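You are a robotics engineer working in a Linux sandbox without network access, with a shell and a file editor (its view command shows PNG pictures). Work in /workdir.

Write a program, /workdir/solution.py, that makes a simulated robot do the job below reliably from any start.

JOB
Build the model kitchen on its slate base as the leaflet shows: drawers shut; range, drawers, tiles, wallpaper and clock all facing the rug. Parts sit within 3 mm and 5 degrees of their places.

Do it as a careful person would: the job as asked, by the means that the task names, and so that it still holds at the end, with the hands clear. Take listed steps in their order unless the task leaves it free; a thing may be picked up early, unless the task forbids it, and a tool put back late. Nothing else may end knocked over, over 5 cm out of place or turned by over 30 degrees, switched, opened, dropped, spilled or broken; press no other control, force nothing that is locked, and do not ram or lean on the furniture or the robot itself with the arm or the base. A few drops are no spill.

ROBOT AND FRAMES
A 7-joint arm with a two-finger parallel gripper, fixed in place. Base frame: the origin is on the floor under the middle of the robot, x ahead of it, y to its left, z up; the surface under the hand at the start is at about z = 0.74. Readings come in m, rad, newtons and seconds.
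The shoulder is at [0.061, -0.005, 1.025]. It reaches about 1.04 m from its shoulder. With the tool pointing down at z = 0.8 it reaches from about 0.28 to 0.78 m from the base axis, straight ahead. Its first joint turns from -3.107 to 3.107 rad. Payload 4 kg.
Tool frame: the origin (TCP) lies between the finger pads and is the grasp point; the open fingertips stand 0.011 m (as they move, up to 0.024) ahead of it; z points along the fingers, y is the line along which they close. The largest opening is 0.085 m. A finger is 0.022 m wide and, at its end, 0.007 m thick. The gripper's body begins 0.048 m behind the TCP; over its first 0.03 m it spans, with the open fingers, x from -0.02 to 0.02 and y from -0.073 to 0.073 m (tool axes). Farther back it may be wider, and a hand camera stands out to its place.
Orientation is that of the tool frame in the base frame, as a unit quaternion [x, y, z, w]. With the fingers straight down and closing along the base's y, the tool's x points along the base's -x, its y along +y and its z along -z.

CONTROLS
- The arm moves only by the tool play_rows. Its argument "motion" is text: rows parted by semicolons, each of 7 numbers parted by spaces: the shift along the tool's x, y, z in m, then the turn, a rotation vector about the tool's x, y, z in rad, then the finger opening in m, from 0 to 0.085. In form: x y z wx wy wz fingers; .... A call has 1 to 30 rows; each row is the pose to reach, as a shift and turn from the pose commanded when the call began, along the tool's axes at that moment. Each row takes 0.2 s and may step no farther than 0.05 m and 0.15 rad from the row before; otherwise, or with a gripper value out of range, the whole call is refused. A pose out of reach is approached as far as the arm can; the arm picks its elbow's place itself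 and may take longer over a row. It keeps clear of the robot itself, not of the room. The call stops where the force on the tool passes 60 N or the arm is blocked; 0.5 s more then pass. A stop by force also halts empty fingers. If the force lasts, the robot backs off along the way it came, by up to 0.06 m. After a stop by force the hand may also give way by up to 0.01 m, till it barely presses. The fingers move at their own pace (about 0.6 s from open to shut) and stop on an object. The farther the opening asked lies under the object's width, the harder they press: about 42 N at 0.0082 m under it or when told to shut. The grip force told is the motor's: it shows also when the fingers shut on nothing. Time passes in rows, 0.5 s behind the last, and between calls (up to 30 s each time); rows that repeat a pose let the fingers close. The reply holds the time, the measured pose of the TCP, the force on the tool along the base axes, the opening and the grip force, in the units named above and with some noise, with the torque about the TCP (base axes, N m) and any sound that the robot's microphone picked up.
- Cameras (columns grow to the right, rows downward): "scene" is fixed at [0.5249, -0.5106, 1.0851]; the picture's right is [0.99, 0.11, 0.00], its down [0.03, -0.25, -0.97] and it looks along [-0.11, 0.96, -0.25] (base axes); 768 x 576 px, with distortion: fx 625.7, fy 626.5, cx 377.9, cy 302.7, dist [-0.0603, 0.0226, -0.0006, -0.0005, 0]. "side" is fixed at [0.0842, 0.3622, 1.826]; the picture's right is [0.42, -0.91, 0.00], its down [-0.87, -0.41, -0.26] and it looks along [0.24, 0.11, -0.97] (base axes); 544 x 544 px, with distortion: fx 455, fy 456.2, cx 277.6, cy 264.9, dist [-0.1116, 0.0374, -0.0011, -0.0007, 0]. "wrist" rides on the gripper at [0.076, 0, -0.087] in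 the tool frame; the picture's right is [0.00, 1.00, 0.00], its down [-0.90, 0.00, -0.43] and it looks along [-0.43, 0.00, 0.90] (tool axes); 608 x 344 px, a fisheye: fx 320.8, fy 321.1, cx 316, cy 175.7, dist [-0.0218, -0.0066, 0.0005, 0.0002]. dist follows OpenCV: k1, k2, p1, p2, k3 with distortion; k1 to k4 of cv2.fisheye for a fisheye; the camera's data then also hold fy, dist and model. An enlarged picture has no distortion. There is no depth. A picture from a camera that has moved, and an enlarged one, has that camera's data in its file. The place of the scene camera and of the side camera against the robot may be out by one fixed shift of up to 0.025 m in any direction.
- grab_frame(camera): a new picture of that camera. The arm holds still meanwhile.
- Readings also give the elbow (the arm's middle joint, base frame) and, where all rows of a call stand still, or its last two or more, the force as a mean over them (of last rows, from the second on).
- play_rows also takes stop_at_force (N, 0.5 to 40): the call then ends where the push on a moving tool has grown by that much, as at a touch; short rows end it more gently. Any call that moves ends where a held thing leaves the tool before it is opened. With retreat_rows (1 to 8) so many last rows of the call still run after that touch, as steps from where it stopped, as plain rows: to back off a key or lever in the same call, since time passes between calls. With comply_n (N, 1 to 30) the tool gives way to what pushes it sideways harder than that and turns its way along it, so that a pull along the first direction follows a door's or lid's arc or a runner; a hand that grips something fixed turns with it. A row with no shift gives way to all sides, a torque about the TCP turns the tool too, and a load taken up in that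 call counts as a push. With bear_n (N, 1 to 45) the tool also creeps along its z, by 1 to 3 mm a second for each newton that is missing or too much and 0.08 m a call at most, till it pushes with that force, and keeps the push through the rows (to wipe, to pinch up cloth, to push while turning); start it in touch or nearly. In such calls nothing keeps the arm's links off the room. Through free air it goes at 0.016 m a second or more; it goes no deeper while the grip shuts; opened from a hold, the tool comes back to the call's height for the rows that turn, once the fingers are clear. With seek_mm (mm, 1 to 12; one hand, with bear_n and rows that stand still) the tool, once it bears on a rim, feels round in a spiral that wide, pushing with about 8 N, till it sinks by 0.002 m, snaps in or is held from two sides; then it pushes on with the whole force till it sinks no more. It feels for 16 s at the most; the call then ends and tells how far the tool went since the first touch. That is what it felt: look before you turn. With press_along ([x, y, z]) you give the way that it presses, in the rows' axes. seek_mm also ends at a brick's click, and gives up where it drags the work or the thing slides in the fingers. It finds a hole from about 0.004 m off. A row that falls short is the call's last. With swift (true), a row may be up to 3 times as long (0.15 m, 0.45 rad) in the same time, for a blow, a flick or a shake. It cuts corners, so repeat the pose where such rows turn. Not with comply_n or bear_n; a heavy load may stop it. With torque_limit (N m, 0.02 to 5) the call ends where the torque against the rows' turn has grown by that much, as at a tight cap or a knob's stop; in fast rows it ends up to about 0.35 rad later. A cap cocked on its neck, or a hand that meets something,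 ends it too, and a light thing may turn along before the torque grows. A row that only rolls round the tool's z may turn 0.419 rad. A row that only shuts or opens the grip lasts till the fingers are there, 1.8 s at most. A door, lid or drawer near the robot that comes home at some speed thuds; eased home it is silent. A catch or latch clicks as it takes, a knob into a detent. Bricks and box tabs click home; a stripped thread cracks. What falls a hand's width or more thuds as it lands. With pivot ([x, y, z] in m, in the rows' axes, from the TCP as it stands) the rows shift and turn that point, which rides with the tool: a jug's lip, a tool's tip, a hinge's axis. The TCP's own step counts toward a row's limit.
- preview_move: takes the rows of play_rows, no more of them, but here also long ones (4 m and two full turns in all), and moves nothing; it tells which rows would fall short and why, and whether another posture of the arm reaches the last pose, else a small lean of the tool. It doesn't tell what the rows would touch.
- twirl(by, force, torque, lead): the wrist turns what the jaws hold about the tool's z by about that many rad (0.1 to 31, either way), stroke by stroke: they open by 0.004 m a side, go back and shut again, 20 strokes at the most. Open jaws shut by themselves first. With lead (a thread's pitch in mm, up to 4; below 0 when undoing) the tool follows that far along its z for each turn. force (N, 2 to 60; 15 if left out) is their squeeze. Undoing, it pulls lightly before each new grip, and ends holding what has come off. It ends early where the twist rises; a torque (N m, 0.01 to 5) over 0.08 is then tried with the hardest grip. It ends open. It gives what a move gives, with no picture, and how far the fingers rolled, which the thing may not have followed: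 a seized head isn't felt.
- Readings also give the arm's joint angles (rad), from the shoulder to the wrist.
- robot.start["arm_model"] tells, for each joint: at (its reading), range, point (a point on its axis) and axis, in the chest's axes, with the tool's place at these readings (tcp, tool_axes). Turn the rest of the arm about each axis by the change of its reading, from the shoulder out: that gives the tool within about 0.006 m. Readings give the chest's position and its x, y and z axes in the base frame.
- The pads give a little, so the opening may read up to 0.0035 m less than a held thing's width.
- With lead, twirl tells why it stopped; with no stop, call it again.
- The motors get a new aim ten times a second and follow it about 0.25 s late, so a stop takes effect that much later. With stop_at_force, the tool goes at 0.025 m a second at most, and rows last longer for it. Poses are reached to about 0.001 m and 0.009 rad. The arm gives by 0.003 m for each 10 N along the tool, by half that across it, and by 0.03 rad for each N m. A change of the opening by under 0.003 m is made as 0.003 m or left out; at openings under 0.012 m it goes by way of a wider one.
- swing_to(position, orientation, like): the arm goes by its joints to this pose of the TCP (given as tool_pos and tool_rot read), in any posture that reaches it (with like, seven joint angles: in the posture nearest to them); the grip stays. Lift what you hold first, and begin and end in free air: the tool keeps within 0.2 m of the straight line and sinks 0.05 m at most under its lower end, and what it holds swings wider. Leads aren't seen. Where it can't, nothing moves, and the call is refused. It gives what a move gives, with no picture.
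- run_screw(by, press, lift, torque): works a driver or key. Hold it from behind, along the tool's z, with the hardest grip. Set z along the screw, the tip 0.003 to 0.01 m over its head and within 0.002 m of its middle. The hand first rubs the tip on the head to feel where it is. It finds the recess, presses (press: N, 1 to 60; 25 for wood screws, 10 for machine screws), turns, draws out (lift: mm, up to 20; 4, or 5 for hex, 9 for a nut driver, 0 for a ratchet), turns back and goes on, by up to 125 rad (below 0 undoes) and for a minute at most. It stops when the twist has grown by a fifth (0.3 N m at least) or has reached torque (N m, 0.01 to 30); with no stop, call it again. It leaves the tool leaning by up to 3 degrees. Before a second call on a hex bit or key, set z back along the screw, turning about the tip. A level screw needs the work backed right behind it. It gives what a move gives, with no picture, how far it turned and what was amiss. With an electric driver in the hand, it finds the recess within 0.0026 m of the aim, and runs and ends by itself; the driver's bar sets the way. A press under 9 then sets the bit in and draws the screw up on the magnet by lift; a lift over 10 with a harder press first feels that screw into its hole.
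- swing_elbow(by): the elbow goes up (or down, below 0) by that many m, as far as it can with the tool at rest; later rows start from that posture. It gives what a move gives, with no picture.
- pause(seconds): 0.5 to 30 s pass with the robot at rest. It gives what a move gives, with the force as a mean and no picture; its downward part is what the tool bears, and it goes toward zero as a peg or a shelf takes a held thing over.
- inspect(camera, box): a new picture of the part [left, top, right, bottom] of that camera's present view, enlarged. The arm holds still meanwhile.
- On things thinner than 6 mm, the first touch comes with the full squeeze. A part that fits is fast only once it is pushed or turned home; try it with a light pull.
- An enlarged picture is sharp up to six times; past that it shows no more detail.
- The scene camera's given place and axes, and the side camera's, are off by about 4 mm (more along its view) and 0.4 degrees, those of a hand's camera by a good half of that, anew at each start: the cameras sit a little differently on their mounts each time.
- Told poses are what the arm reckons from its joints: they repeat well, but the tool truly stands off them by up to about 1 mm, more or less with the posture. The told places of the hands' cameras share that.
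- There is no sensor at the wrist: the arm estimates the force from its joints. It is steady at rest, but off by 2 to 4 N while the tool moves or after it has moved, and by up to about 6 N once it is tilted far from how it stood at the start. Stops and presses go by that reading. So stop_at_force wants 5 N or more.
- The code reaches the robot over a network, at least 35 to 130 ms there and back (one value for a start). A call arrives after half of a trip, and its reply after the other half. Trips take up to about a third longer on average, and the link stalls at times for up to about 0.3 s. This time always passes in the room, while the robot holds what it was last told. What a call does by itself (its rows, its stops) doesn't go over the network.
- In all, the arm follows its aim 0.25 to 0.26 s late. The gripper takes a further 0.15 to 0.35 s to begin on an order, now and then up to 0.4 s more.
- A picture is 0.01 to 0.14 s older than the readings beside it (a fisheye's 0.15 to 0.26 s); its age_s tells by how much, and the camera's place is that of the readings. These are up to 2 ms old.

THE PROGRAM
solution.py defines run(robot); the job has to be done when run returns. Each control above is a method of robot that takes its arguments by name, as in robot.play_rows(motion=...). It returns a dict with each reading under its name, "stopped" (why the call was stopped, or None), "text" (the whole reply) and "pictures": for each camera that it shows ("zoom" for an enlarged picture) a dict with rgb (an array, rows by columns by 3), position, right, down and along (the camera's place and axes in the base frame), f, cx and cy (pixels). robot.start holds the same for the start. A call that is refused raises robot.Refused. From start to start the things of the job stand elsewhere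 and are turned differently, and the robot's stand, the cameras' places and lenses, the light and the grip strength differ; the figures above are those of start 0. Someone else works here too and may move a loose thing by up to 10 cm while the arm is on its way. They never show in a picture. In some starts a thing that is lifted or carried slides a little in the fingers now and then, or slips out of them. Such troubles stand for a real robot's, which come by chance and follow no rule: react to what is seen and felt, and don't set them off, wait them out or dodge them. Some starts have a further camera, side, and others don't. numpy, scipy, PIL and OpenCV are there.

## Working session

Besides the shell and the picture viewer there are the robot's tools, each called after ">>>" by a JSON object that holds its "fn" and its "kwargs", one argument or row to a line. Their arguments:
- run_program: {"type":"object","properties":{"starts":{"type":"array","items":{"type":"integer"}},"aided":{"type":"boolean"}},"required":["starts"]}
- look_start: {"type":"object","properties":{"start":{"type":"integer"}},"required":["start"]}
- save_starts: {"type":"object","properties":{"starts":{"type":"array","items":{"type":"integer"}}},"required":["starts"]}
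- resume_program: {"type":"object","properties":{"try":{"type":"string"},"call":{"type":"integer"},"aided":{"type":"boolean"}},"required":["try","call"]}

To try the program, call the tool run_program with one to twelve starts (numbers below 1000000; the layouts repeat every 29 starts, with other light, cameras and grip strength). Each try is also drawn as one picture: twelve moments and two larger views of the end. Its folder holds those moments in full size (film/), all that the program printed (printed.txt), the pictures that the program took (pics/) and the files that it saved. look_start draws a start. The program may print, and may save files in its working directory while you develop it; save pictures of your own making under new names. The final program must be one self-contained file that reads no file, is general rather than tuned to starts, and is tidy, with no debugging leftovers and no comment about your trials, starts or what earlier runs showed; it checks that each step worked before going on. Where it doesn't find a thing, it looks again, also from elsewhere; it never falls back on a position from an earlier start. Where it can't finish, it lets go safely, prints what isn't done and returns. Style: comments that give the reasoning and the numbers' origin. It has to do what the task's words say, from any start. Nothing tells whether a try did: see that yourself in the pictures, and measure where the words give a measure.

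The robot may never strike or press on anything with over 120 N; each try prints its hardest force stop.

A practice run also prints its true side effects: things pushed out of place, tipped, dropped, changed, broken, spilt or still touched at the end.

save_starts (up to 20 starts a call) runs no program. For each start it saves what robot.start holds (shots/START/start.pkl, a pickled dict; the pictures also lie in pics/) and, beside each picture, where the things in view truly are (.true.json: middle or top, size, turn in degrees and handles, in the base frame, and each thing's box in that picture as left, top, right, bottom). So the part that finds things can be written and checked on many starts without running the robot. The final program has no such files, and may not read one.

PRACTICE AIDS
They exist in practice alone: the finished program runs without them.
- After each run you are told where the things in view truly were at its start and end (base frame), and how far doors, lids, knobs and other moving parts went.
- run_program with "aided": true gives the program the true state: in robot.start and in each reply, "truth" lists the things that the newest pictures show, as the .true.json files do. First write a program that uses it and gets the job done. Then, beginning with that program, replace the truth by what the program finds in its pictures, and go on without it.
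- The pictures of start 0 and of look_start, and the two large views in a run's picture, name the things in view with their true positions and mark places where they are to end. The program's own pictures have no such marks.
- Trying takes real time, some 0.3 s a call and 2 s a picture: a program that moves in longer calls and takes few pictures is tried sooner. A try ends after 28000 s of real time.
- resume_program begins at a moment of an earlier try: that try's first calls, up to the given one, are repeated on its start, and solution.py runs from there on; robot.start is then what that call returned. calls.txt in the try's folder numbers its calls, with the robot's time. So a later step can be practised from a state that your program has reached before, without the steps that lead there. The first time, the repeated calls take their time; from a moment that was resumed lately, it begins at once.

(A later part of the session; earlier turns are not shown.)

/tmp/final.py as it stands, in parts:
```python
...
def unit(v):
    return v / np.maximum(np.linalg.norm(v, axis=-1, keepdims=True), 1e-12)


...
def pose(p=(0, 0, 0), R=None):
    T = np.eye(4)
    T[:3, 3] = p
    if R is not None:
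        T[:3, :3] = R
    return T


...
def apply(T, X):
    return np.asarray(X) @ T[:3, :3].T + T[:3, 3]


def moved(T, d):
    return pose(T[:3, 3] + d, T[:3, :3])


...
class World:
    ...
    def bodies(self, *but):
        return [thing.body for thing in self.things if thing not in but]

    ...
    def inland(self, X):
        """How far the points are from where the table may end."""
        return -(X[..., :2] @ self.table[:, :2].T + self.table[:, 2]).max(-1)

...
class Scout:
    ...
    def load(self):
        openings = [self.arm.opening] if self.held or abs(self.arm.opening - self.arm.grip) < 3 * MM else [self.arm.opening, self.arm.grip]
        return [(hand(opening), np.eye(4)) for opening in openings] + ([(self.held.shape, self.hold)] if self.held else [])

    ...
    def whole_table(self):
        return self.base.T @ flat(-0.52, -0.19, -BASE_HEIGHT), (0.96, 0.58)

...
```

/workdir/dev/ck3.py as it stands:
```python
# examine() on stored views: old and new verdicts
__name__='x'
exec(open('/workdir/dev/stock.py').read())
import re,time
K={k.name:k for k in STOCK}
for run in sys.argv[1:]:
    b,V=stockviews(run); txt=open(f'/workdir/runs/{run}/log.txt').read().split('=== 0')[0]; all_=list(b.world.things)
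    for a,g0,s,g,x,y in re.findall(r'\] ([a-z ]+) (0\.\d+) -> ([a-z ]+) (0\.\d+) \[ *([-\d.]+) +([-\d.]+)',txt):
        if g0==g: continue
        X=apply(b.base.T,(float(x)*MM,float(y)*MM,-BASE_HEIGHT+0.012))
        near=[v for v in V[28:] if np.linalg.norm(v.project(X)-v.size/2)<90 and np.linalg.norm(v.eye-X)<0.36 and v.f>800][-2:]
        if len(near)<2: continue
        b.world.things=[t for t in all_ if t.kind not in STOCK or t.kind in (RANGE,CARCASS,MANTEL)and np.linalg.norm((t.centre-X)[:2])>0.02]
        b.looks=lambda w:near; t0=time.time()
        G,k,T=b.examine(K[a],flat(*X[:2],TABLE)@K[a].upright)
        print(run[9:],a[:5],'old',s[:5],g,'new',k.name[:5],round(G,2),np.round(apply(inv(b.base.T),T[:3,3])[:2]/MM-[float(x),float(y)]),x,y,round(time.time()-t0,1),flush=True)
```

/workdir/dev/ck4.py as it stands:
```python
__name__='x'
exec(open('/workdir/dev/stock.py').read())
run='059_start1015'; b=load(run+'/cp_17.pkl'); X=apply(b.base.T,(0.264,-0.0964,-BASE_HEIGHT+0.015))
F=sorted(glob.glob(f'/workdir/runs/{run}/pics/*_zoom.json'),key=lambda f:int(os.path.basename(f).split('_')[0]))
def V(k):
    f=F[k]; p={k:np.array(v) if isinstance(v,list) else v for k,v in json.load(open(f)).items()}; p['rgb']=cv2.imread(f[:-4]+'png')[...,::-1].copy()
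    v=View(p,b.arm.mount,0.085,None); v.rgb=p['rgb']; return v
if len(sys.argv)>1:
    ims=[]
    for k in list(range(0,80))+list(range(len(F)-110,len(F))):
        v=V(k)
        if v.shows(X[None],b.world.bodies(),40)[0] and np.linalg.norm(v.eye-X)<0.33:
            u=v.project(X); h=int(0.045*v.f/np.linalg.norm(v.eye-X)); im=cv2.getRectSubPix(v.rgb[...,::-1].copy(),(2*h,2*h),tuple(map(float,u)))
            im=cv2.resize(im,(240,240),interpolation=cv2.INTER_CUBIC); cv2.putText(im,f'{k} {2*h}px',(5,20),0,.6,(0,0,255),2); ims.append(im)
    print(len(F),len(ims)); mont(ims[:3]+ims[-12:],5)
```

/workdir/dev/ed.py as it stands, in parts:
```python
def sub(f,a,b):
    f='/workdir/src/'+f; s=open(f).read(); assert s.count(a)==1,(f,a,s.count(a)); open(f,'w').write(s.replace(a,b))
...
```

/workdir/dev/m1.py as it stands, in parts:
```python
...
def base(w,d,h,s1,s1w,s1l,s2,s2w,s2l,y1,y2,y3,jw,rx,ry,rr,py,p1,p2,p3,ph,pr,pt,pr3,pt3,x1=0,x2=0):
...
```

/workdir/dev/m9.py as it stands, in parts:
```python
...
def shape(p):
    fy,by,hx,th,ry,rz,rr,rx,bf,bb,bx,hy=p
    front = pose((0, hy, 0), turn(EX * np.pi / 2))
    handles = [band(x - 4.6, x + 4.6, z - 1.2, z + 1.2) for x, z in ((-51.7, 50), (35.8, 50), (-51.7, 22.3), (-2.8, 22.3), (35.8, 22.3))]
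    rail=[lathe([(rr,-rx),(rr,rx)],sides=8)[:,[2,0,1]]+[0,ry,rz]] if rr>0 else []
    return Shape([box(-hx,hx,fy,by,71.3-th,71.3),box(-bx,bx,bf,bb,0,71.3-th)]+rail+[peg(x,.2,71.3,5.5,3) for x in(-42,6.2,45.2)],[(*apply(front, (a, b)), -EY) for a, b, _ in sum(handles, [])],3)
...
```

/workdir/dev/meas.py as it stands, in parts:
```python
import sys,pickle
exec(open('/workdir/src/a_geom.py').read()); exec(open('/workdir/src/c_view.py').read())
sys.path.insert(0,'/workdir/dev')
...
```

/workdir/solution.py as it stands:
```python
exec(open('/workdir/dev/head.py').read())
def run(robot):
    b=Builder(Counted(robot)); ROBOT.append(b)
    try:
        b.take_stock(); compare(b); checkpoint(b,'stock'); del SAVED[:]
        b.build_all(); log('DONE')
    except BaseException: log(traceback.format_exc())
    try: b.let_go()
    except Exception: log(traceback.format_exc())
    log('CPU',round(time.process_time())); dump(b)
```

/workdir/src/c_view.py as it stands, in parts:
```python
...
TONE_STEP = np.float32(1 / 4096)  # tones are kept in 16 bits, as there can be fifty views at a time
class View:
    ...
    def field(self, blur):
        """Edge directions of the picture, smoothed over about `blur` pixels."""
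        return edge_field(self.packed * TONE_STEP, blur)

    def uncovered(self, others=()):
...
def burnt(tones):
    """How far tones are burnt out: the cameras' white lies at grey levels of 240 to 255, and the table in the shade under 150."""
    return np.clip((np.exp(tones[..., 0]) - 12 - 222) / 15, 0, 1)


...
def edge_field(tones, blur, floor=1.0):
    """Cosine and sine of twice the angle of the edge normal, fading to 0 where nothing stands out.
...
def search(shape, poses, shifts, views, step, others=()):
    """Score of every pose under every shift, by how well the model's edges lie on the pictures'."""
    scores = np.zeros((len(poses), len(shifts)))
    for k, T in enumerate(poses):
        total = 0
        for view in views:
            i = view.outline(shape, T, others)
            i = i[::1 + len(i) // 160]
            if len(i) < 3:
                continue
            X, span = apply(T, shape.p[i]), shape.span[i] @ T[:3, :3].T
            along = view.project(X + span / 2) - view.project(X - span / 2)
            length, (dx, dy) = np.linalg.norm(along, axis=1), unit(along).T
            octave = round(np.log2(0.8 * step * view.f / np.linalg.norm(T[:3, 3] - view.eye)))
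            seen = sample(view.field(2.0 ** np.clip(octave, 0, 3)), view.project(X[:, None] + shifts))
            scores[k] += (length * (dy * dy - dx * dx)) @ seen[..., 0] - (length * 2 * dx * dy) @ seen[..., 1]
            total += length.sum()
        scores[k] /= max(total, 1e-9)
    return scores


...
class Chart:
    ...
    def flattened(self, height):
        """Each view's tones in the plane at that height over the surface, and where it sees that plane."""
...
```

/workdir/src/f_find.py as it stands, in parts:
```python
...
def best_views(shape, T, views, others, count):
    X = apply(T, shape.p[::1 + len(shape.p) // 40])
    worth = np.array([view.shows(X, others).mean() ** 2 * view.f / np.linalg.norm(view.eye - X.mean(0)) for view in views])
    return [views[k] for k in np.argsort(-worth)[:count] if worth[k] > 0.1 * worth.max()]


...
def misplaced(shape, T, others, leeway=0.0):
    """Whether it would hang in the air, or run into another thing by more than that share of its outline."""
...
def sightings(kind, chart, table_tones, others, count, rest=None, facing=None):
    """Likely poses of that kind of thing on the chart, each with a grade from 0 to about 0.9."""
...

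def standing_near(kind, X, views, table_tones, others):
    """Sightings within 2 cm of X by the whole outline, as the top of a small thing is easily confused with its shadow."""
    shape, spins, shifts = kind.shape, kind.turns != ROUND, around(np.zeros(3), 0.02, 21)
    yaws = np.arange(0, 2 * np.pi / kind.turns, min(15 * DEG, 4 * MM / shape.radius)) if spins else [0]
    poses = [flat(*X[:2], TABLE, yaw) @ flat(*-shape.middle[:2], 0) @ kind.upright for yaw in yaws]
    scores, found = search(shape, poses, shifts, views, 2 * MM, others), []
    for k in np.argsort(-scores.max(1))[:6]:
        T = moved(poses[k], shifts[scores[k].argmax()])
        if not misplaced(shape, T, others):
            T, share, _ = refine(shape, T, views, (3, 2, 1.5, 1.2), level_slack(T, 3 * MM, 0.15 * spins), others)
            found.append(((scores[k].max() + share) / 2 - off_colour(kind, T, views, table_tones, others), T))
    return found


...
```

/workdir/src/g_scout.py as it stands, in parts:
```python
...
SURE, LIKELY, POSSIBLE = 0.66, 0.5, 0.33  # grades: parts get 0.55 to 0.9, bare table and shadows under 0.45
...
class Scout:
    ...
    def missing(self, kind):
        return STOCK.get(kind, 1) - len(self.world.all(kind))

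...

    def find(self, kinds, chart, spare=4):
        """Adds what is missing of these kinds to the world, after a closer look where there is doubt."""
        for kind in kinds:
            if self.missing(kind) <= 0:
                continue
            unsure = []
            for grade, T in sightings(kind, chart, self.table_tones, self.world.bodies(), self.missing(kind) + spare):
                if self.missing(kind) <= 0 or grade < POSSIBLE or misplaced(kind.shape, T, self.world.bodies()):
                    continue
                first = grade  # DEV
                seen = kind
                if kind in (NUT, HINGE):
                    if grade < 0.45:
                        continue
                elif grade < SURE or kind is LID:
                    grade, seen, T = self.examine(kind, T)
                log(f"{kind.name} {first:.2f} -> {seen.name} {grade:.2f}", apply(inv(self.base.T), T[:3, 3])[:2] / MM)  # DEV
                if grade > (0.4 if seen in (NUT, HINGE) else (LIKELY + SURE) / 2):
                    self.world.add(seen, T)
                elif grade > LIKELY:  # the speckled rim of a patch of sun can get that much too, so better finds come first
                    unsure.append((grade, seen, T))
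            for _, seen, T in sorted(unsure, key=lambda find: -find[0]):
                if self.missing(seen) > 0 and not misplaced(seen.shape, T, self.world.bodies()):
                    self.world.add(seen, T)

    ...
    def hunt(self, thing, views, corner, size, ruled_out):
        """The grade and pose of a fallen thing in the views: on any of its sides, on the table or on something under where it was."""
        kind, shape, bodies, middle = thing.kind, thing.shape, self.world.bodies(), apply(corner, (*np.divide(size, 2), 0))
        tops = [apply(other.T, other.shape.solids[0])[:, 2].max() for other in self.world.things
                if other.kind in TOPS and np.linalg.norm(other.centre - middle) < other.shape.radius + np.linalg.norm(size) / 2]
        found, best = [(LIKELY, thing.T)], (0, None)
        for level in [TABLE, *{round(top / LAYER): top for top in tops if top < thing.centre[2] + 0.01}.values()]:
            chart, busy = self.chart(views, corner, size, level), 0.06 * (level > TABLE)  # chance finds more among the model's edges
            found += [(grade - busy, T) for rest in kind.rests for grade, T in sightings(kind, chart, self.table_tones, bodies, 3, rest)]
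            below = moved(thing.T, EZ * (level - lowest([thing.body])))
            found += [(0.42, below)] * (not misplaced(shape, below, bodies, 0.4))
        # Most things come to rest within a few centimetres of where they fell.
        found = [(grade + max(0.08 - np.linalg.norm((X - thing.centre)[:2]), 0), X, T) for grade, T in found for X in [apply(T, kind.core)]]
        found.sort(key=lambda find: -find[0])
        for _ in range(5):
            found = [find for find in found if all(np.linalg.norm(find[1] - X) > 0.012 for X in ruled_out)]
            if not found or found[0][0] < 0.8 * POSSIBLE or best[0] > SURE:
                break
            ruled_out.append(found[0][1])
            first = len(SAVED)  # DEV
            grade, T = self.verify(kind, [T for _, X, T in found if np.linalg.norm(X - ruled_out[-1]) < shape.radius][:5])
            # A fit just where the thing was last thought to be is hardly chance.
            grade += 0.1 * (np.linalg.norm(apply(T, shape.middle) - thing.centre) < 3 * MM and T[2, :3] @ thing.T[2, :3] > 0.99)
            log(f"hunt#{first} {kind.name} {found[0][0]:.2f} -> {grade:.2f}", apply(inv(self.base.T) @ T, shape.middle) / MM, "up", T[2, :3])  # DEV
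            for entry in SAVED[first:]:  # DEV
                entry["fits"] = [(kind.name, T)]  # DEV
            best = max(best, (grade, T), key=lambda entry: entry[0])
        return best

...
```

```bash
cd /workdir; rm -rf src_059; cp -r src src_059; grep -n "\.field(" src/*.py | cut -c1-140; python3 - <<'E'
exec(open('/workdir/dev/ed.py').read())
sub('c_view.py','''        """Edge directions of the picture, smoothed over about `blur` pixels."""
        return edge_field(self.packed * TONE_STEP, blur)
''','''        """Edge directions of the picture, smoothed over about `blur` pixels, and how much an edge that is missing there counts."""
        tones = self.packed * TONE_STEP
        return np.dstack([edge_field(tones, blur), 1 - 0.8 * cv2.erode(burnt(tones), np.ones((int(blur) * 2 + 1,) * 2))])
''')
sub('c_view.py','''            total += length.sum()
        scores[k] /= max(total, 1e-9)
''','''            total += length @ seen[..., 2]
        scores[k] /= np.maximum(total, 1e-9)
''')
sub('f_find.py','''def standing_near(''','''def blots(kind, chart, table_tones, others):
    """Poses at the free places that show most of this kind's hue. In full sun little else may be left of a thing."""
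    hues = [hue for hue in kind.colours[:, 1:] if np.linalg.norm(hue) > 0.15]
    votes, count = np.zeros((2, *chart.seen.shape), np.float32)
    for tones, mask in chart.flattened(kind.shape.middle[2]):
        seen = (tones - table_tones)[..., 1:]
        likeness = [seen @ unit(hue) - 0.9 * np.linalg.norm(seen, axis=-1) > 0.05 * np.linalg.norm(hue) for hue in hues]
        votes += mask * np.any(likeness, 0)
        count += mask
    share = cv2.GaussianBlur(votes / np.maximum(count, 2), (0, 0), 6 * MM / chart.cell)
    peaks = (share == cv2.dilate(share, np.ones((int(0.05 / chart.cell),) * 2))) & (share > 0.04)
    poses = [pose(X) @ kind.upright for X in chart.X[peaks][np.argsort(-share[peaks])]]
    log("blots", kind.name, np.sort(share[peaks])[::-1][:8]) if BLOTLOG else None  # DEV
    return [T for T in poses if not misplaced(VASE.shape, T, others)]


BLOTLOG = 0  # DEV
def standing_near(''')
E
cat > dev/ck6.py <<'E'
exec(open('/workdir/dev/ck4.py').read())
b=load(run+'/cp_17.pkl'); b0=load(run+'/cp_stock.pkl'); BLOTLOG=1
for bb,(a,c),guess in ((b0,(0,48),(264,-96)),(b0,(48,72),(264,-96)),(b0,(74,98),(264,-96)),(b,(415,443),(240,-125)),(b,(448,472),(240,-125)),(b,(474,495),(240,-125))):
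    X=apply(bb.base.T,(guess[0]*MM,guess[1]*MM,-BASE_HEIGHT)); views=[v for v in map(V,range(a,c)) if v.f<800]; bodies=bb.world.bodies()
    chart=bb.chart(views,*bb.whole_table()); t0=time.time()
    P=lambda T:tuple(np.round(apply(inv(bb.base.T),T[:3,3])[:2]/MM).astype(int).tolist())
    print(a,[(P(T),round(float(bb.world.inland(T[:3,3]))/MM)) for T in blots(CLOCK,chart,bb.table_tones,bodies)[:6]],round(time.time()-t0,1))
    near=best_views(CLOCK.shape,pose(X),views,bodies,2)
    print('   near',sorted([(round(float(g),2),P(T)) for g,T in standing_near(CLOCK,X,near,bb.table_tones,bodies)])[::-1][:2])
E
python3 dev/ck6.py
```

```text
src/c_view.py:171:            seen = sample(view.field(2.0 ** np.clip(octave, 0, 3)), view.project(X[:, None] + shifts))
 blots clock [0.15 0.12 0.07]
0 [((-191, -220), -64), ((262, -94), 38), ((-46, -192), -30)] 1.2
   near [(0.49, (263, -97)), (0.48, (263, -97))]
 blots clock [0.29 0.1 ]
48 [((-506, -204), -96), ((255, -88), 45)] 0.7
   near [(0.65, (262, -97)), (0.58, (262, -97))]
 blots clock [0.11]
74 [((264, -94), 38)] 0.7
   near [(0.61, (263, -98)), (0.58, (263, -98))]
 blots clock [0.14]
415 [((234, -119), -106)] 0.8
   near [(0.54, (239, -124)), (0.54, (239, -124))]
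 blots clock [0.18 0.11]
448 [((235, -119), -107), ((-348, -192), -111)] 0.7
   near [(0.63, (240, -124)), (0.58, (240, -124))]
 blots clock [0.24 0.13]
474 [((235, -122), -109), ((-350, -192), -111)] 0.7
   near [(0.71, (240, -124)), (0.66, (240, -124))]
```

```bash
cd /workdir; python3 - <<'E'
exec(open('/workdir/dev/ed.py').read())
sub('f_find.py','''    log("blots", kind.name, np.sort(share[peaks])[::-1][:8]) if BLOTLOG else None  # DEV
''','')
sub('f_find.py','BLOTLOG = 0  # DEV\n','')
sub('g_scout.py','''    def find(self, kinds, chart, spare=4):''','''    def leads(self, kind, chart, spare):
        """Graded poses to follow up while that kind is missing: first by its outline, then by its colour alone."""
        yield from sightings(kind, chart, self.table_tones, self.world.bodies(), self.missing(kind) + spare)
        if kind in PINCHES and self.missing(kind) > 0:
            yield from ((POSSIBLE, T) for T in blots(kind, chart, self.table_tones, self.world.bodies())[:3])

    def find(self, kinds, chart, spare=4):''')
sub('g_scout.py','''            for grade, T in sightings(kind, chart, self.table_tones, self.world.bodies(), self.missing(kind) + spare):
                if self.missing(kind) <= 0 or grade < POSSIBLE or misplaced(kind.shape, T, self.world.bodies()):''','''            for grade, T in self.leads(kind, chart, spare):
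                if self.missing(kind) <= 0 or grade < POSSIBLE or misplaced(kind.shape, T, self.world.bodies()):''')
sub('g_scout.py','''            below = moved(thing.T''','''            found += [(0.42, T) for T in blots(kind, chart, self.table_tones, bodies)[:2]] if level == TABLE else []
            below = moved(thing.T''')
E
(python3 dev/ck3.py 056_start107 056_start127 056_start131 > /tmp/r1.txt 2>&1 &) ; python3 dev/ck3.py 051_start59 056_start121 056_start124 059_start1015 > /tmp/r2.txt 2>&1; sleep 12; cat /tmp/r1.txt /tmp/r2.txt | grep -v "old nut.*new nut" | cut -c1-80
```

```text
107 drawe old drawe 0.82 new drawe 0.8 [-0.  1.] 318.33 -137.71 2.3
107 drawe old drawe 0.73 new drawe 0.72 [-1.  0.] 103.4 -129.7 2.6
107 vase old vase 0.77 new vase 0.77 [-0.  1.] 388.51 -51.61 1.0
107 plant old plant 0.66 new plant 0.78 [-0.  1.] 283.8 -43.91 1.0
107 clock old clock 0.47 new clock 0.49 [-0. -0.] -135.57 -90.45 2.1
107 hotpl old hotpl 0.82 new hotpl 0.77 [-0. -1.] -332.77 255.9 0.9
107 hotpl old hotpl 0.65 new hotpl 0.64 [-1. -0.] -221.61 -132.81 1.1
107 clock old clock 0.48 new clock 0.5 [-0. -0.] -135.66 -90.48 2.0
107 clock old clock 0.50 new clock 0.5 [-10.  -0.] -125.37 -90.57 1.5
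127 scone old hotpl 0.82 new hotpl 0.8 [0. 0.] -179.14 64.34 2.1
127 scone old hotpl 0.78 new hotpl 0.76 [1. 0.] -377.16 3.7 2.2
127 plant old plant 0.71 new plant 0.83 [ 0. -0.] 277.9 -25.13 0.8
127 clock old clock 0.49 new clock 0.51 [39. -0.] 178.91 -179.2 1.9
127 clock old clock 0.51 new clock 0.52 [-42.   1.] 154.88 -179.8 2.0
131 clock old clock 0.46 new vase 0.72 [-44.  -9.] 386.49 90.79 2.2
131 hotpl old clock 0.48 new vase 0.71 [-44.  -9.] 387.32 90.56 1.0
59 plant old plant 0.65 new plant 0.74 [1. 1.] 267.62 103.79 1.0
59 clock old clock 0.54 new clock 0.53 [1. 1.] 377.55 138.91 1.8
59 hotpl old hotpl 0.83 new hotpl 0.81 [-1.  1.] -431.18 -66.36 1.0
59 hotpl old hotpl 0.82 new hotpl 0.78 [-0.  1.] -369.37 70.74 0.9
121 drawe old drawe 0.69 new drawe 0.7 [1. 0.] 371.64 -24.86 2.2
124 drawe old drawe 0.69 new drawe 0.71 [-2. -4.] 299.74 56.81 2.3
124 drawe old drawe 0.75 new drawe 0.76 [-0. -1.] 212.22 -17.04 2.1
124 workt old workt 0.87 new workt 0.86 [ 0. -1.] -221.74 -108.27 2.1
124 vase old vase 0.75 new vase 0.76 [-1. -1.] 384.11 -139.38 0.8
124 hotpl old hotpl 0.81 new hotpl 0.81 [ 0. -1.] -344.28 -28.87 0.8
124 plant old plant 0.55 new plant 0.66 [-0. -1.] 284.71 -19.3 0.8
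1015 drawe old drawe 0.70 new drawe 0.69 [-1. -0.] 388.18 -74.33 2.2
1015 scone old scone 0.78 new scone 0.79 [-1. -1.] 216.28 -45.31 2.2
1015 vase old vase 0.77 new vase 0.75 [-1. -1.] 382.35 241.53 1.0
1015 plant old plant 0.77 new plant 0.75 [-1. -1.] 325.19 48.16 0.9
1015 hotpl old hotpl 0.85 new hotpl 0.87 [ 0. -1.] -353.76 -102.15 1.0
1015 hotpl old hotpl 0.83 new hotpl 0.84 [ 0. -1.] -418.93 -120.73 0.9
1015 clock old clock 0.19 new plant 0.36 [-16. -52.] -463.66 -197.31 1.4
```

```bash
cd /workdir && ls src dev && cat dev/make.py && diff -r src src_059 | head -200
```

```text
dev:
MS.pkl
__pycache__
base.py
cal.py
ck.py
ck2.py
ck3.py
ck4.py
ck5.py
ck6.py
d1.py
d2.py
d3.py
d4.py
d5.py
d6.py
ed.py
ends.py
f1009.py
f2.py
f3.py
f4.py
final_057.py
fit.py
g1.py
h1.py
hb.py
head.py
l.sh
l1.py
l2.py
land.py
land2.py
lf.py
lf2.py
lib.py
m1.py
m2.py
m3.py
m4.py
m5.py
m6.py
m7.py
m8.py
m9.py
make.py
meas.py
mem.py
mont.py
my.py
offline.py
p1.py
p2.pkl
p2.py
p3.py
p4.py
p41.py
p47.py
p5.py
panels.pkl
q1.py
q2.py
q3.py
q4.py
r.sh
reach.py
reach2.py
rect.py
roc.pkl
roc.py
roc2.pkl
roc2.py
rt.py
s1.py
s2.py
s3.py
s4.py
skw.py
skw2.py
sol_drop.py
sol_std.py
sol_stock.py
stk.py
stock.py
sun.py
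t.py
t1.py
t2.py
t3.py
top.py
v.py
v1.py
v145.py
v2.py
vv.py
x008.py

src:
0_head.txt
a_geom.py
b_arm.py
c_view.py
d_parts.py
e_world.py
f_find.py
g_scout.py
h_grasp.py
i_hand.py
j_build.py
k_panel.py
l_job.py
m_run.py
# assembles solution.py from src (drops "# DEV" lines)
import glob,re,subprocess,sys
out=open('/workdir/src/0_head.txt').read()
for f in sorted(glob.glob('/workdir/src/[a-z]_*.py')):
    out+=''.join(l for l in open(f) if not l.rstrip().endswith('# DEV'))
dst=sys.argv[1] if len(sys.argv)>1 else '/workdir/solution.py'
open(dst,'w').write(out); compile(out,dst,'exec')
for w in ('log(','SAVED','KNOWN','.tag','snap(','checkpoint'):
    for l in out.split('\n'):
        if w in l and 'np.log(' not in l: print('LEFT',l)
print(len(out.split('\n')),'lines')
diff -r src/c_view.py src_059/c_view.py
45,47c45,46
<         """Edge directions of the picture, smoothed over about `blur` pixels, and how much an edge that is missing there counts."""
<         tones = self.packed * TONE_STEP
<         return np.dstack([edge_field(tones, blur), 1 - 0.8 * cv2.erode(burnt(tones), np.ones((int(blur) * 2 + 1,) * 2))])
---
>         """Edge directions of the picture, smoothed over about `blur` pixels."""
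>         return edge_field(self.packed * TONE_STEP, blur)
174,175c173,174
<             total += length @ seen[..., 2]
<         scores[k] /= np.maximum(total, 1e-9)
---
>             total += length.sum()
>         scores[k] /= max(total, 1e-9)
diff -r src/f_find.py src_059/f_find.py
95,109d94
< def blots(kind, chart, table_tones, others):
<     """Poses at the free places that show most of this kind's hue. In full sun little else may be left of a thing."""
<     hues = [hue for hue in kind.colours[:, 1:] if np.linalg.norm(hue) > 0.15]
<     votes, count = np.zeros((2, *chart.seen.shape), np.float32)
<     for tones, mask in chart.flattened(kind.shape.middle[2]):
<         seen = (tones - table_tones)[..., 1:]
<         likeness = [seen @ unit(hue) - 0.9 * np.linalg.norm(seen, axis=-1) > 0.05 * np.linalg.norm(hue) for hue in hues]
<         votes += mask * np.any(likeness, 0)
<         count += mask
<     share = cv2.GaussianBlur(votes / np.maximum(count, 2), (0, 0), 6 * MM / chart.cell)
<     peaks = (share == cv2.dilate(share, np.ones((int(0.05 / chart.cell),) * 2))) & (share > 0.04)
<     poses = [pose(X) @ kind.upright for X in chart.X[peaks][np.argsort(-share[peaks])]]
<     return [T for T in poses if not misplaced(VASE.shape, T, others)]
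< 
< 
diff -r src/g_scout.py src_059/g_scout.py
236,241d235
<     def leads(self, kind, chart, spare):
<         """Graded poses to follow up while that kind is missing: first by its outline, then by its colour alone."""
<         yield from sightings(kind, chart, self.table_tones, self.world.bodies(), self.missing(kind) + spare)
<         if kind in PINCHES and self.missing(kind) > 0:
<             yield from ((POSSIBLE, T) for T in blots(kind, chart, self.table_tones, self.world.bodies())[:3])
< 
248c242
<             for grade, T in self.leads(kind, chart, spare):
---
>             for grade, T in sightings(kind, chart, self.table_tones, self.world.bodies(), self.missing(kind) + spare):
287d280
<             found += [(0.42, T) for T in blots(kind, chart, self.table_tones, bodies)[:2]] if level == TABLE else []
```

```bash
cd /workdir && cat solution.py && sed -n 225,320p src/g_scout.py && cat dev/r.sh dev/l.sh
```

```text
exec(open('/workdir/dev/head.py').read())
def run(robot):
    b=Builder(Counted(robot)); ROBOT.append(b)
    try:
        b.take_stock(); compare(b); checkpoint(b,'stock'); del SAVED[:]
        b.build_all(); log('DONE')
    except BaseException: log(traceback.format_exc())
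    try: b.let_go()
    except Exception: log(traceback.format_exc())
    log('CPU',round(time.process_time())); dump(b)
        return Chart(views, corner @ flat(-0.03, -0.03, level - TABLE), np.add(size, 0.06), taller, 1.2 * MM)

    def whole_table(self):
        return self.base.T @ flat(-0.52, -0.19, -BASE_HEIGHT), (0.96, 0.58)

    def missing(self, kind):
        return STOCK.get(kind, 1) - len(self.world.all(kind))

    def search_table(self, kinds):
        self.find(kinds, self.chart(self.comb(*self.whole_table()), *self.whole_table()), 10)

    def leads(self, kind, chart, spare):
        """Graded poses to follow up while that kind is missing: first by its outline, then by its colour alone."""
        yield from sightings(kind, chart, self.table_tones, self.world.bodies(), self.missing(kind) + spare)
        if kind in PINCHES and self.missing(kind) > 0:
            yield from ((POSSIBLE, T) for T in blots(kind, chart, self.table_tones, self.world.bodies())[:3])

    def find(self, kinds, chart, spare=4):
        """Adds what is missing of these kinds to the world, after a closer look where there is doubt."""
        for kind in kinds:
            if self.missing(kind) <= 0:
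                continue
            unsure = []
            for grade, T in self.leads(kind, chart, spare):
                if self.missing(kind) <= 0 or grade < POSSIBLE or misplaced(kind.shape, T, self.world.bodies()):
                    continue
                first = grade  # DEV
                seen = kind
                if kind in (NUT, HINGE):
                    if grade < 0.45:
                        continue
                elif grade < SURE or kind is LID:
                    grade, seen, T = self.examine(kind, T)
                log(f"{kind.name} {first:.2f} -> {seen.name} {grade:.2f}", apply(inv(self.base.T), T[:3, 3])[:2] / MM)  # DEV
                if grade > (0.4 if seen in (NUT, HINGE) else (LIKELY + SURE) / 2):
                    self.world.add(seen, T)
                elif grade > LIKELY:  # the speckled rim of a patch of sun can get that much too, so better finds come first
                    unsure.append((grade, seen, T))
            for _, seen, T in sorted(unsure, key=lambda find: -find[0]):
                if self.missing(seen) > 0 and not misplaced(seen.shape, T, self.world.bodies()):
                    self.world.add(seen, T)

    def examine(self, kind, T):
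        """Looks at a doubtful find from close by; returns the grade, kind and pose that suit it best."""
        X, radius, bodies = apply(T, kind.shape.middle), kind.shape.radius, self.world.bodies()
        aside = np.cross(EZ, unit(X - SHOULDER))
        views = self.looks((around(X, radius / 2), 0.2 + radius, EZ + side * aside, radius + 0.04) for side in (-0.3, 0.3))
        chart = Chart(views, pose((*(X[:2] - radius - 0.025), TABLE)), (2 * radius + 0.05,) * 2, bodies, MM)
        rivals = [rival for rival in STOCK if self.missing(rival) > 0 and 0.6 < rival.shape.radius / radius < 1.6]
        found = [(grade, rival, U) for rival in rivals for grade, U
                 in sightings(rival, chart, self.table_tones, bodies, 2) + standing_near(rival, X, views, self.table_tones, bodies)]
        return max(found, key=lambda find: find[0], default=(0, kind, T))

    def hunt(self, thing, views, corner, size, ruled_out):
        """The grade and pose of a fallen thing in the views: on any of its sides, on the table or on something under where it was."""
        kind, shape, bodies, middle = thing.kind, thing.shape, self.world.bodies(), apply(corner, (*np.divide(size, 2), 0))
        tops = [apply(other.T, other.shape.solids[0])[:, 2].max() for other in self.world.things
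                if other.kind in TOPS and np.linalg.norm(other.centre - middle) < other.shape.radius + np.linalg.norm(size) / 2]
        found, best = [(LIKELY, thing.T)], (0, None)
        for level in [TABLE, *{round(top / LAYER): top for top in tops if top < thing.centre[2] + 0.01}.values()]:
            chart, busy = self.chart(views, corner, size, level), 0.06 * (level > TABLE)  # chance finds more among the model's edges
            found += [(grade - busy, T) for rest in kind.rests for grade, T in sightings(kind, chart, self.table_tones, bodies, 3, rest)]
            found += [(0.42, T) for T in blots(kind, chart, self.table_tones, bodies)[:2]] if level == TABLE else []
            below = moved(thing.T, EZ * (level - lowest([thing.body])))
            found += [(0.42, below)] * (not misplaced(shape, below, bodies, 0.4))
        # Most things come to rest within a few centimetres of where they fell.
        found = [(grade + max(0.08 - np.linalg.norm((X - thing.centre)[:2]), 0), X, T) for grade, T in found for X in [apply(T, kind.core)]]
        found.sort(key=lambda find: -find[0])
        for _ in range(5):
            found = [find for find in found if all(np.linalg.norm(find[1] - X) > 0.012 for X in ruled_out)]
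            if not found or found[0][0] < 0.8 * POSSIBLE or best[0] > SURE:
                break
            ruled_out.append(found[0][1])
            first = len(SAVED)  # DEV
            grade, T = self.verify(kind, [T for _, X, T in found if np.linalg.norm(X - ruled_out[-1]) < shape.radius][:5])
            # A fit just where the thing was last thought to be is hardly chance.
            grade += 0.1 * (np.linalg.norm(apply(T, shape.middle) - thing.centre) < 3 * MM and T[2, :3] @ thing.T[2, :3] > 0.99)
            log(f"hunt#{first} {kind.name} {found[0][0]:.2f} -> {grade:.2f}", apply(inv(self.base.T) @ T, shape.middle) / MM, "up", T[2, :3])  # DEV
            for entry in SAVED[first:]:  # DEV
                entry["fits"] = [(kind.name, T)]  # DEV
            best = max(best, (grade, T), key=lambda entry: entry[0])
        return best

    def verify(self, kind, seeds):
        """Looks at a fallen thing from three sides; returns the grade and pose that suit it best."""
        shape, bodies, turned = kind.shape, self.world.bodies(), self.world.random.uniform(0, 7)

        def from_sides(T, sides):
            return self.looks((around(apply(T, kind.core), shape.radius / 2), 0.15 + shape.radius, EZ + 0.45 * turn(EZ * (turned + side)) @ EX,
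                               shape.radius + 0.03) for side in sides)

        grade, T = settle(kind, seeds, from_sides(seeds[0], (0, 2.1, 4.2)), self.table_tones, bodies)
        # Among so many poses one fits fairly by chance, but it would not fit further pictures too.
        views = from_sides(T, (5.25, 3.15, 1.05)) if 0.42 < grade < SURE else []
        if views:
            log(f"  doubt {grade:.2f}")  # DEV
#!/bin/bash
# short report of runs NNN
for d in /workdir/runs/$1_*; do echo "--- $(basename $d): $(grep -c BUILT $d/log.txt) built; $(grep COMPARE $d/log.txt | cut -d' ' -f2-)"; grep -E "TROUBLE|DROPPED|UNFOLD|Error|Trouble:|stage|hunt|GAVEUP|nudge|AUDIT|DONE|swing|straighten|adopted|group|missing \['" $d/log.txt | grep -v "injected\|raise \|log(" | sed 's/np.float64//g; s/array//g; s/the arm stopped (stopped in row [0-9]*: the held thing left.*/SLIP/; s/  */ /g' | cut -c1-${2:-130}; done
#!/bin/bash
sed 's/np.float64//g; s/array//g' /workdir/runs/$1/log.txt | grep -v "REPLY out of reach\|  elbow\|  sides\|  rivals" | cut -c1-${2:-170}
```

>>> {"fn": "run_program", "kwargs": {
  "starts": [1015]
}}

```text
start 1015: the program ran to its end; ended at 2852 s after 1935 calls; force stops 0; side effects: none; picture: runs/060_start1015/film.png
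truly, at the start (base frame, m): model range middle [0.253, 0.615, 0.778], turned -35.0 degrees; model hotplate lid middle [0.015, 0.649, 0.746], turned 38.0 degrees; model hotplate lid middle [0.074, 0.616, 0.746], turned 36.0 degrees; model scone board middle [0.518, 0.253, 0.749], turned -68.0 degrees; model unit carcass middle [0.241, 0.397, 0.776], turned -46.0 degrees; model worktop middle [0.138, 0.57, 0.744], turned -47.0 degrees; model drawer middle [0.59, 0.284, 0.749], turned 74.0 degrees; model drawer middle [0.618, 0.111, 0.749], turned 102.0 degrees; model drawer middle [0.42, 0.243, 0.749], turned 126.0 degrees; model unit carcass middle [0.111, 0.703, 0.776], turned -15.0 degrees; model worktop middle [0.187, 0.502, 0.744], turned -49.0 degrees; model drawer middle [0.349, 0.29, 0.749], turned 132.0 degrees; model drawer middle [0.674, 0.328, 0.749], turned 104.0 degrees; model drawer middle [0.602, 0.428, 0.749], turned 71.0 degrees; model tile panel middle [0.332, 0.76, 0.81], turned -26.0 degrees; model wallpaper wall middle [0.351, 0.8, 0.843], turned -26.0 degrees
truly, at the end (base frame, m): model range middle [0.405, 0.448, 0.8], turned -45.0 degrees; model hotplate lid middle [0.437, 0.416, 0.84], turned 67.0 degrees; model hotplate lid middle [0.41, 0.444, 0.84], turned 36.0 degrees; model scone board middle [0.375, 0.478, 0.843], turned 21.0 degrees; model unit carcass middle [0.339, 0.518, 0.798], turned -45.0 degrees; model worktop middle [0.474, 0.379, 0.835], turned -44.0 degrees; model drawer middle [0.336, 0.515, 0.78], turned -45.0 degrees; model drawer middle [0.472, 0.378, 0.819], turned -44.0 degrees; model drawer middle [0.472, 0.378, 0.799], turned -44.0 degrees; model unit carcass middle [0.475, 0.381, 0.798], turned -44.0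 degrees; model worktop middle [0.337, 0.517, 0.835], turned -45.0 degrees; model drawer middle [0.473, 0.377, 0.78], turned -44.0 degrees; model drawer middle [0.336, 0.516, 0.819], turned -45.0 degrees; model drawer middle [0.336, 0.515, 0.799], turned -45.0 degrees; model tile panel middle [0.427, 0.47, 0.81], turned -45.0 degrees; model wallpaper wall middle [0.441, 0.484, 0.843], turned -45.0 degrees
Built in: carcass (1 of 20).
Built in: carcass (2 of 20).
Built in: drawer (3 of 20).
Built in: drawer (4 of 20).
Built in: drawer (5 of 20).
Built in: drawer (6 of 20).
Built in: drawer (7 of 20).
Built in: drawer (8 of 20).
Built in: worktop (9 of 20).
Built in: worktop (10 of 20).
Built in: range (11 of 20).
Built in: scone board (12 of 20).
Built in: hotplate lid (13 of 20).
Built in: hotplate lid (14 of 20).
Built in: tile panel (15 of 20).
Setback: the arm stopped (stopped in row 8: the held thing left the tool; the commanded pose is now the measured one).
Built in: mantel (16 of 20).
Built in: plant (17 of 20).
Built in: vase (18 of 20).
Built in: clock (19 of 20).
Built in: wallpaper wall (20 of 20).
```

```bash
cd /workdir && ls runs | tail -3 && bash dev/r.sh 060 && cat dev/ends.py | head -30
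```

```text
059_start1018
059_start1019
060_start1015
--- 060_start1015: 20 built; COMPARE ['work 3.2mm -0deg']
[700] stage drawer 0.39 [ 0. 0. -1.] 0 [ 0. -0. 1.] [0. 0. 1.]
[814] UNFOLD [0.661, 0.459, -0.061, 2.203, 0.215, -0.037, -0.141]
[834] stage drawer 0.37 [ 0. 0. -1.] 0 [ 0. -0. 1.] [0. 0. 1.]
[958] stage drawer 0.37 [ 0. 0. -1.] 0 [0. 0. 1.] [0. 0. 1.]
[1652] TROUBLE SLIP
[1653] DROPPED mantel at [ 0.43 88.17 147.53]
[1724] hunt#280 mantel 0.86 -> 0.71 [ 0.22 109.11 -9.39] up [0. 0.08 1. ]
[2594] straighten wallpaper wall
[2830] DONE
# montage of the last survey's view of the mantel in each run of a batch
import sys,glob,os,cv2,numpy as np
ims=[]
for d in sorted(glob.glob(f'/workdir/runs/{sys.argv[1]}_start*')):
    P=sorted(glob.glob(d+'/pics/*_zoom.png'),key=lambda f:int(os.path.basename(f).split('_')[0]))
    for k in map(int,sys.argv[2:] or (-3,-2)):
        im=cv2.resize(cv2.imread(P[k]),(300,300),interpolation=cv2.INTER_AREA); cv2.putText(im,d.split('start')[-1],(4,18),0,.6,(0,0,255),2); ims.append(im)
while len(ims)%4: ims.append(0*ims[0])
cv2.imwrite('/workdir/view/a.png',np.vstack([np.hstack(ims[i:i+4]) for i in range(0,len(ims),4)]))
```

```bash
cd /workdir && cp -r src src_060 && python3 dev/make.py && cp solution.py dev/final_061.py && python3 dev/ends.py 060
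```

```text
3016 lines
```

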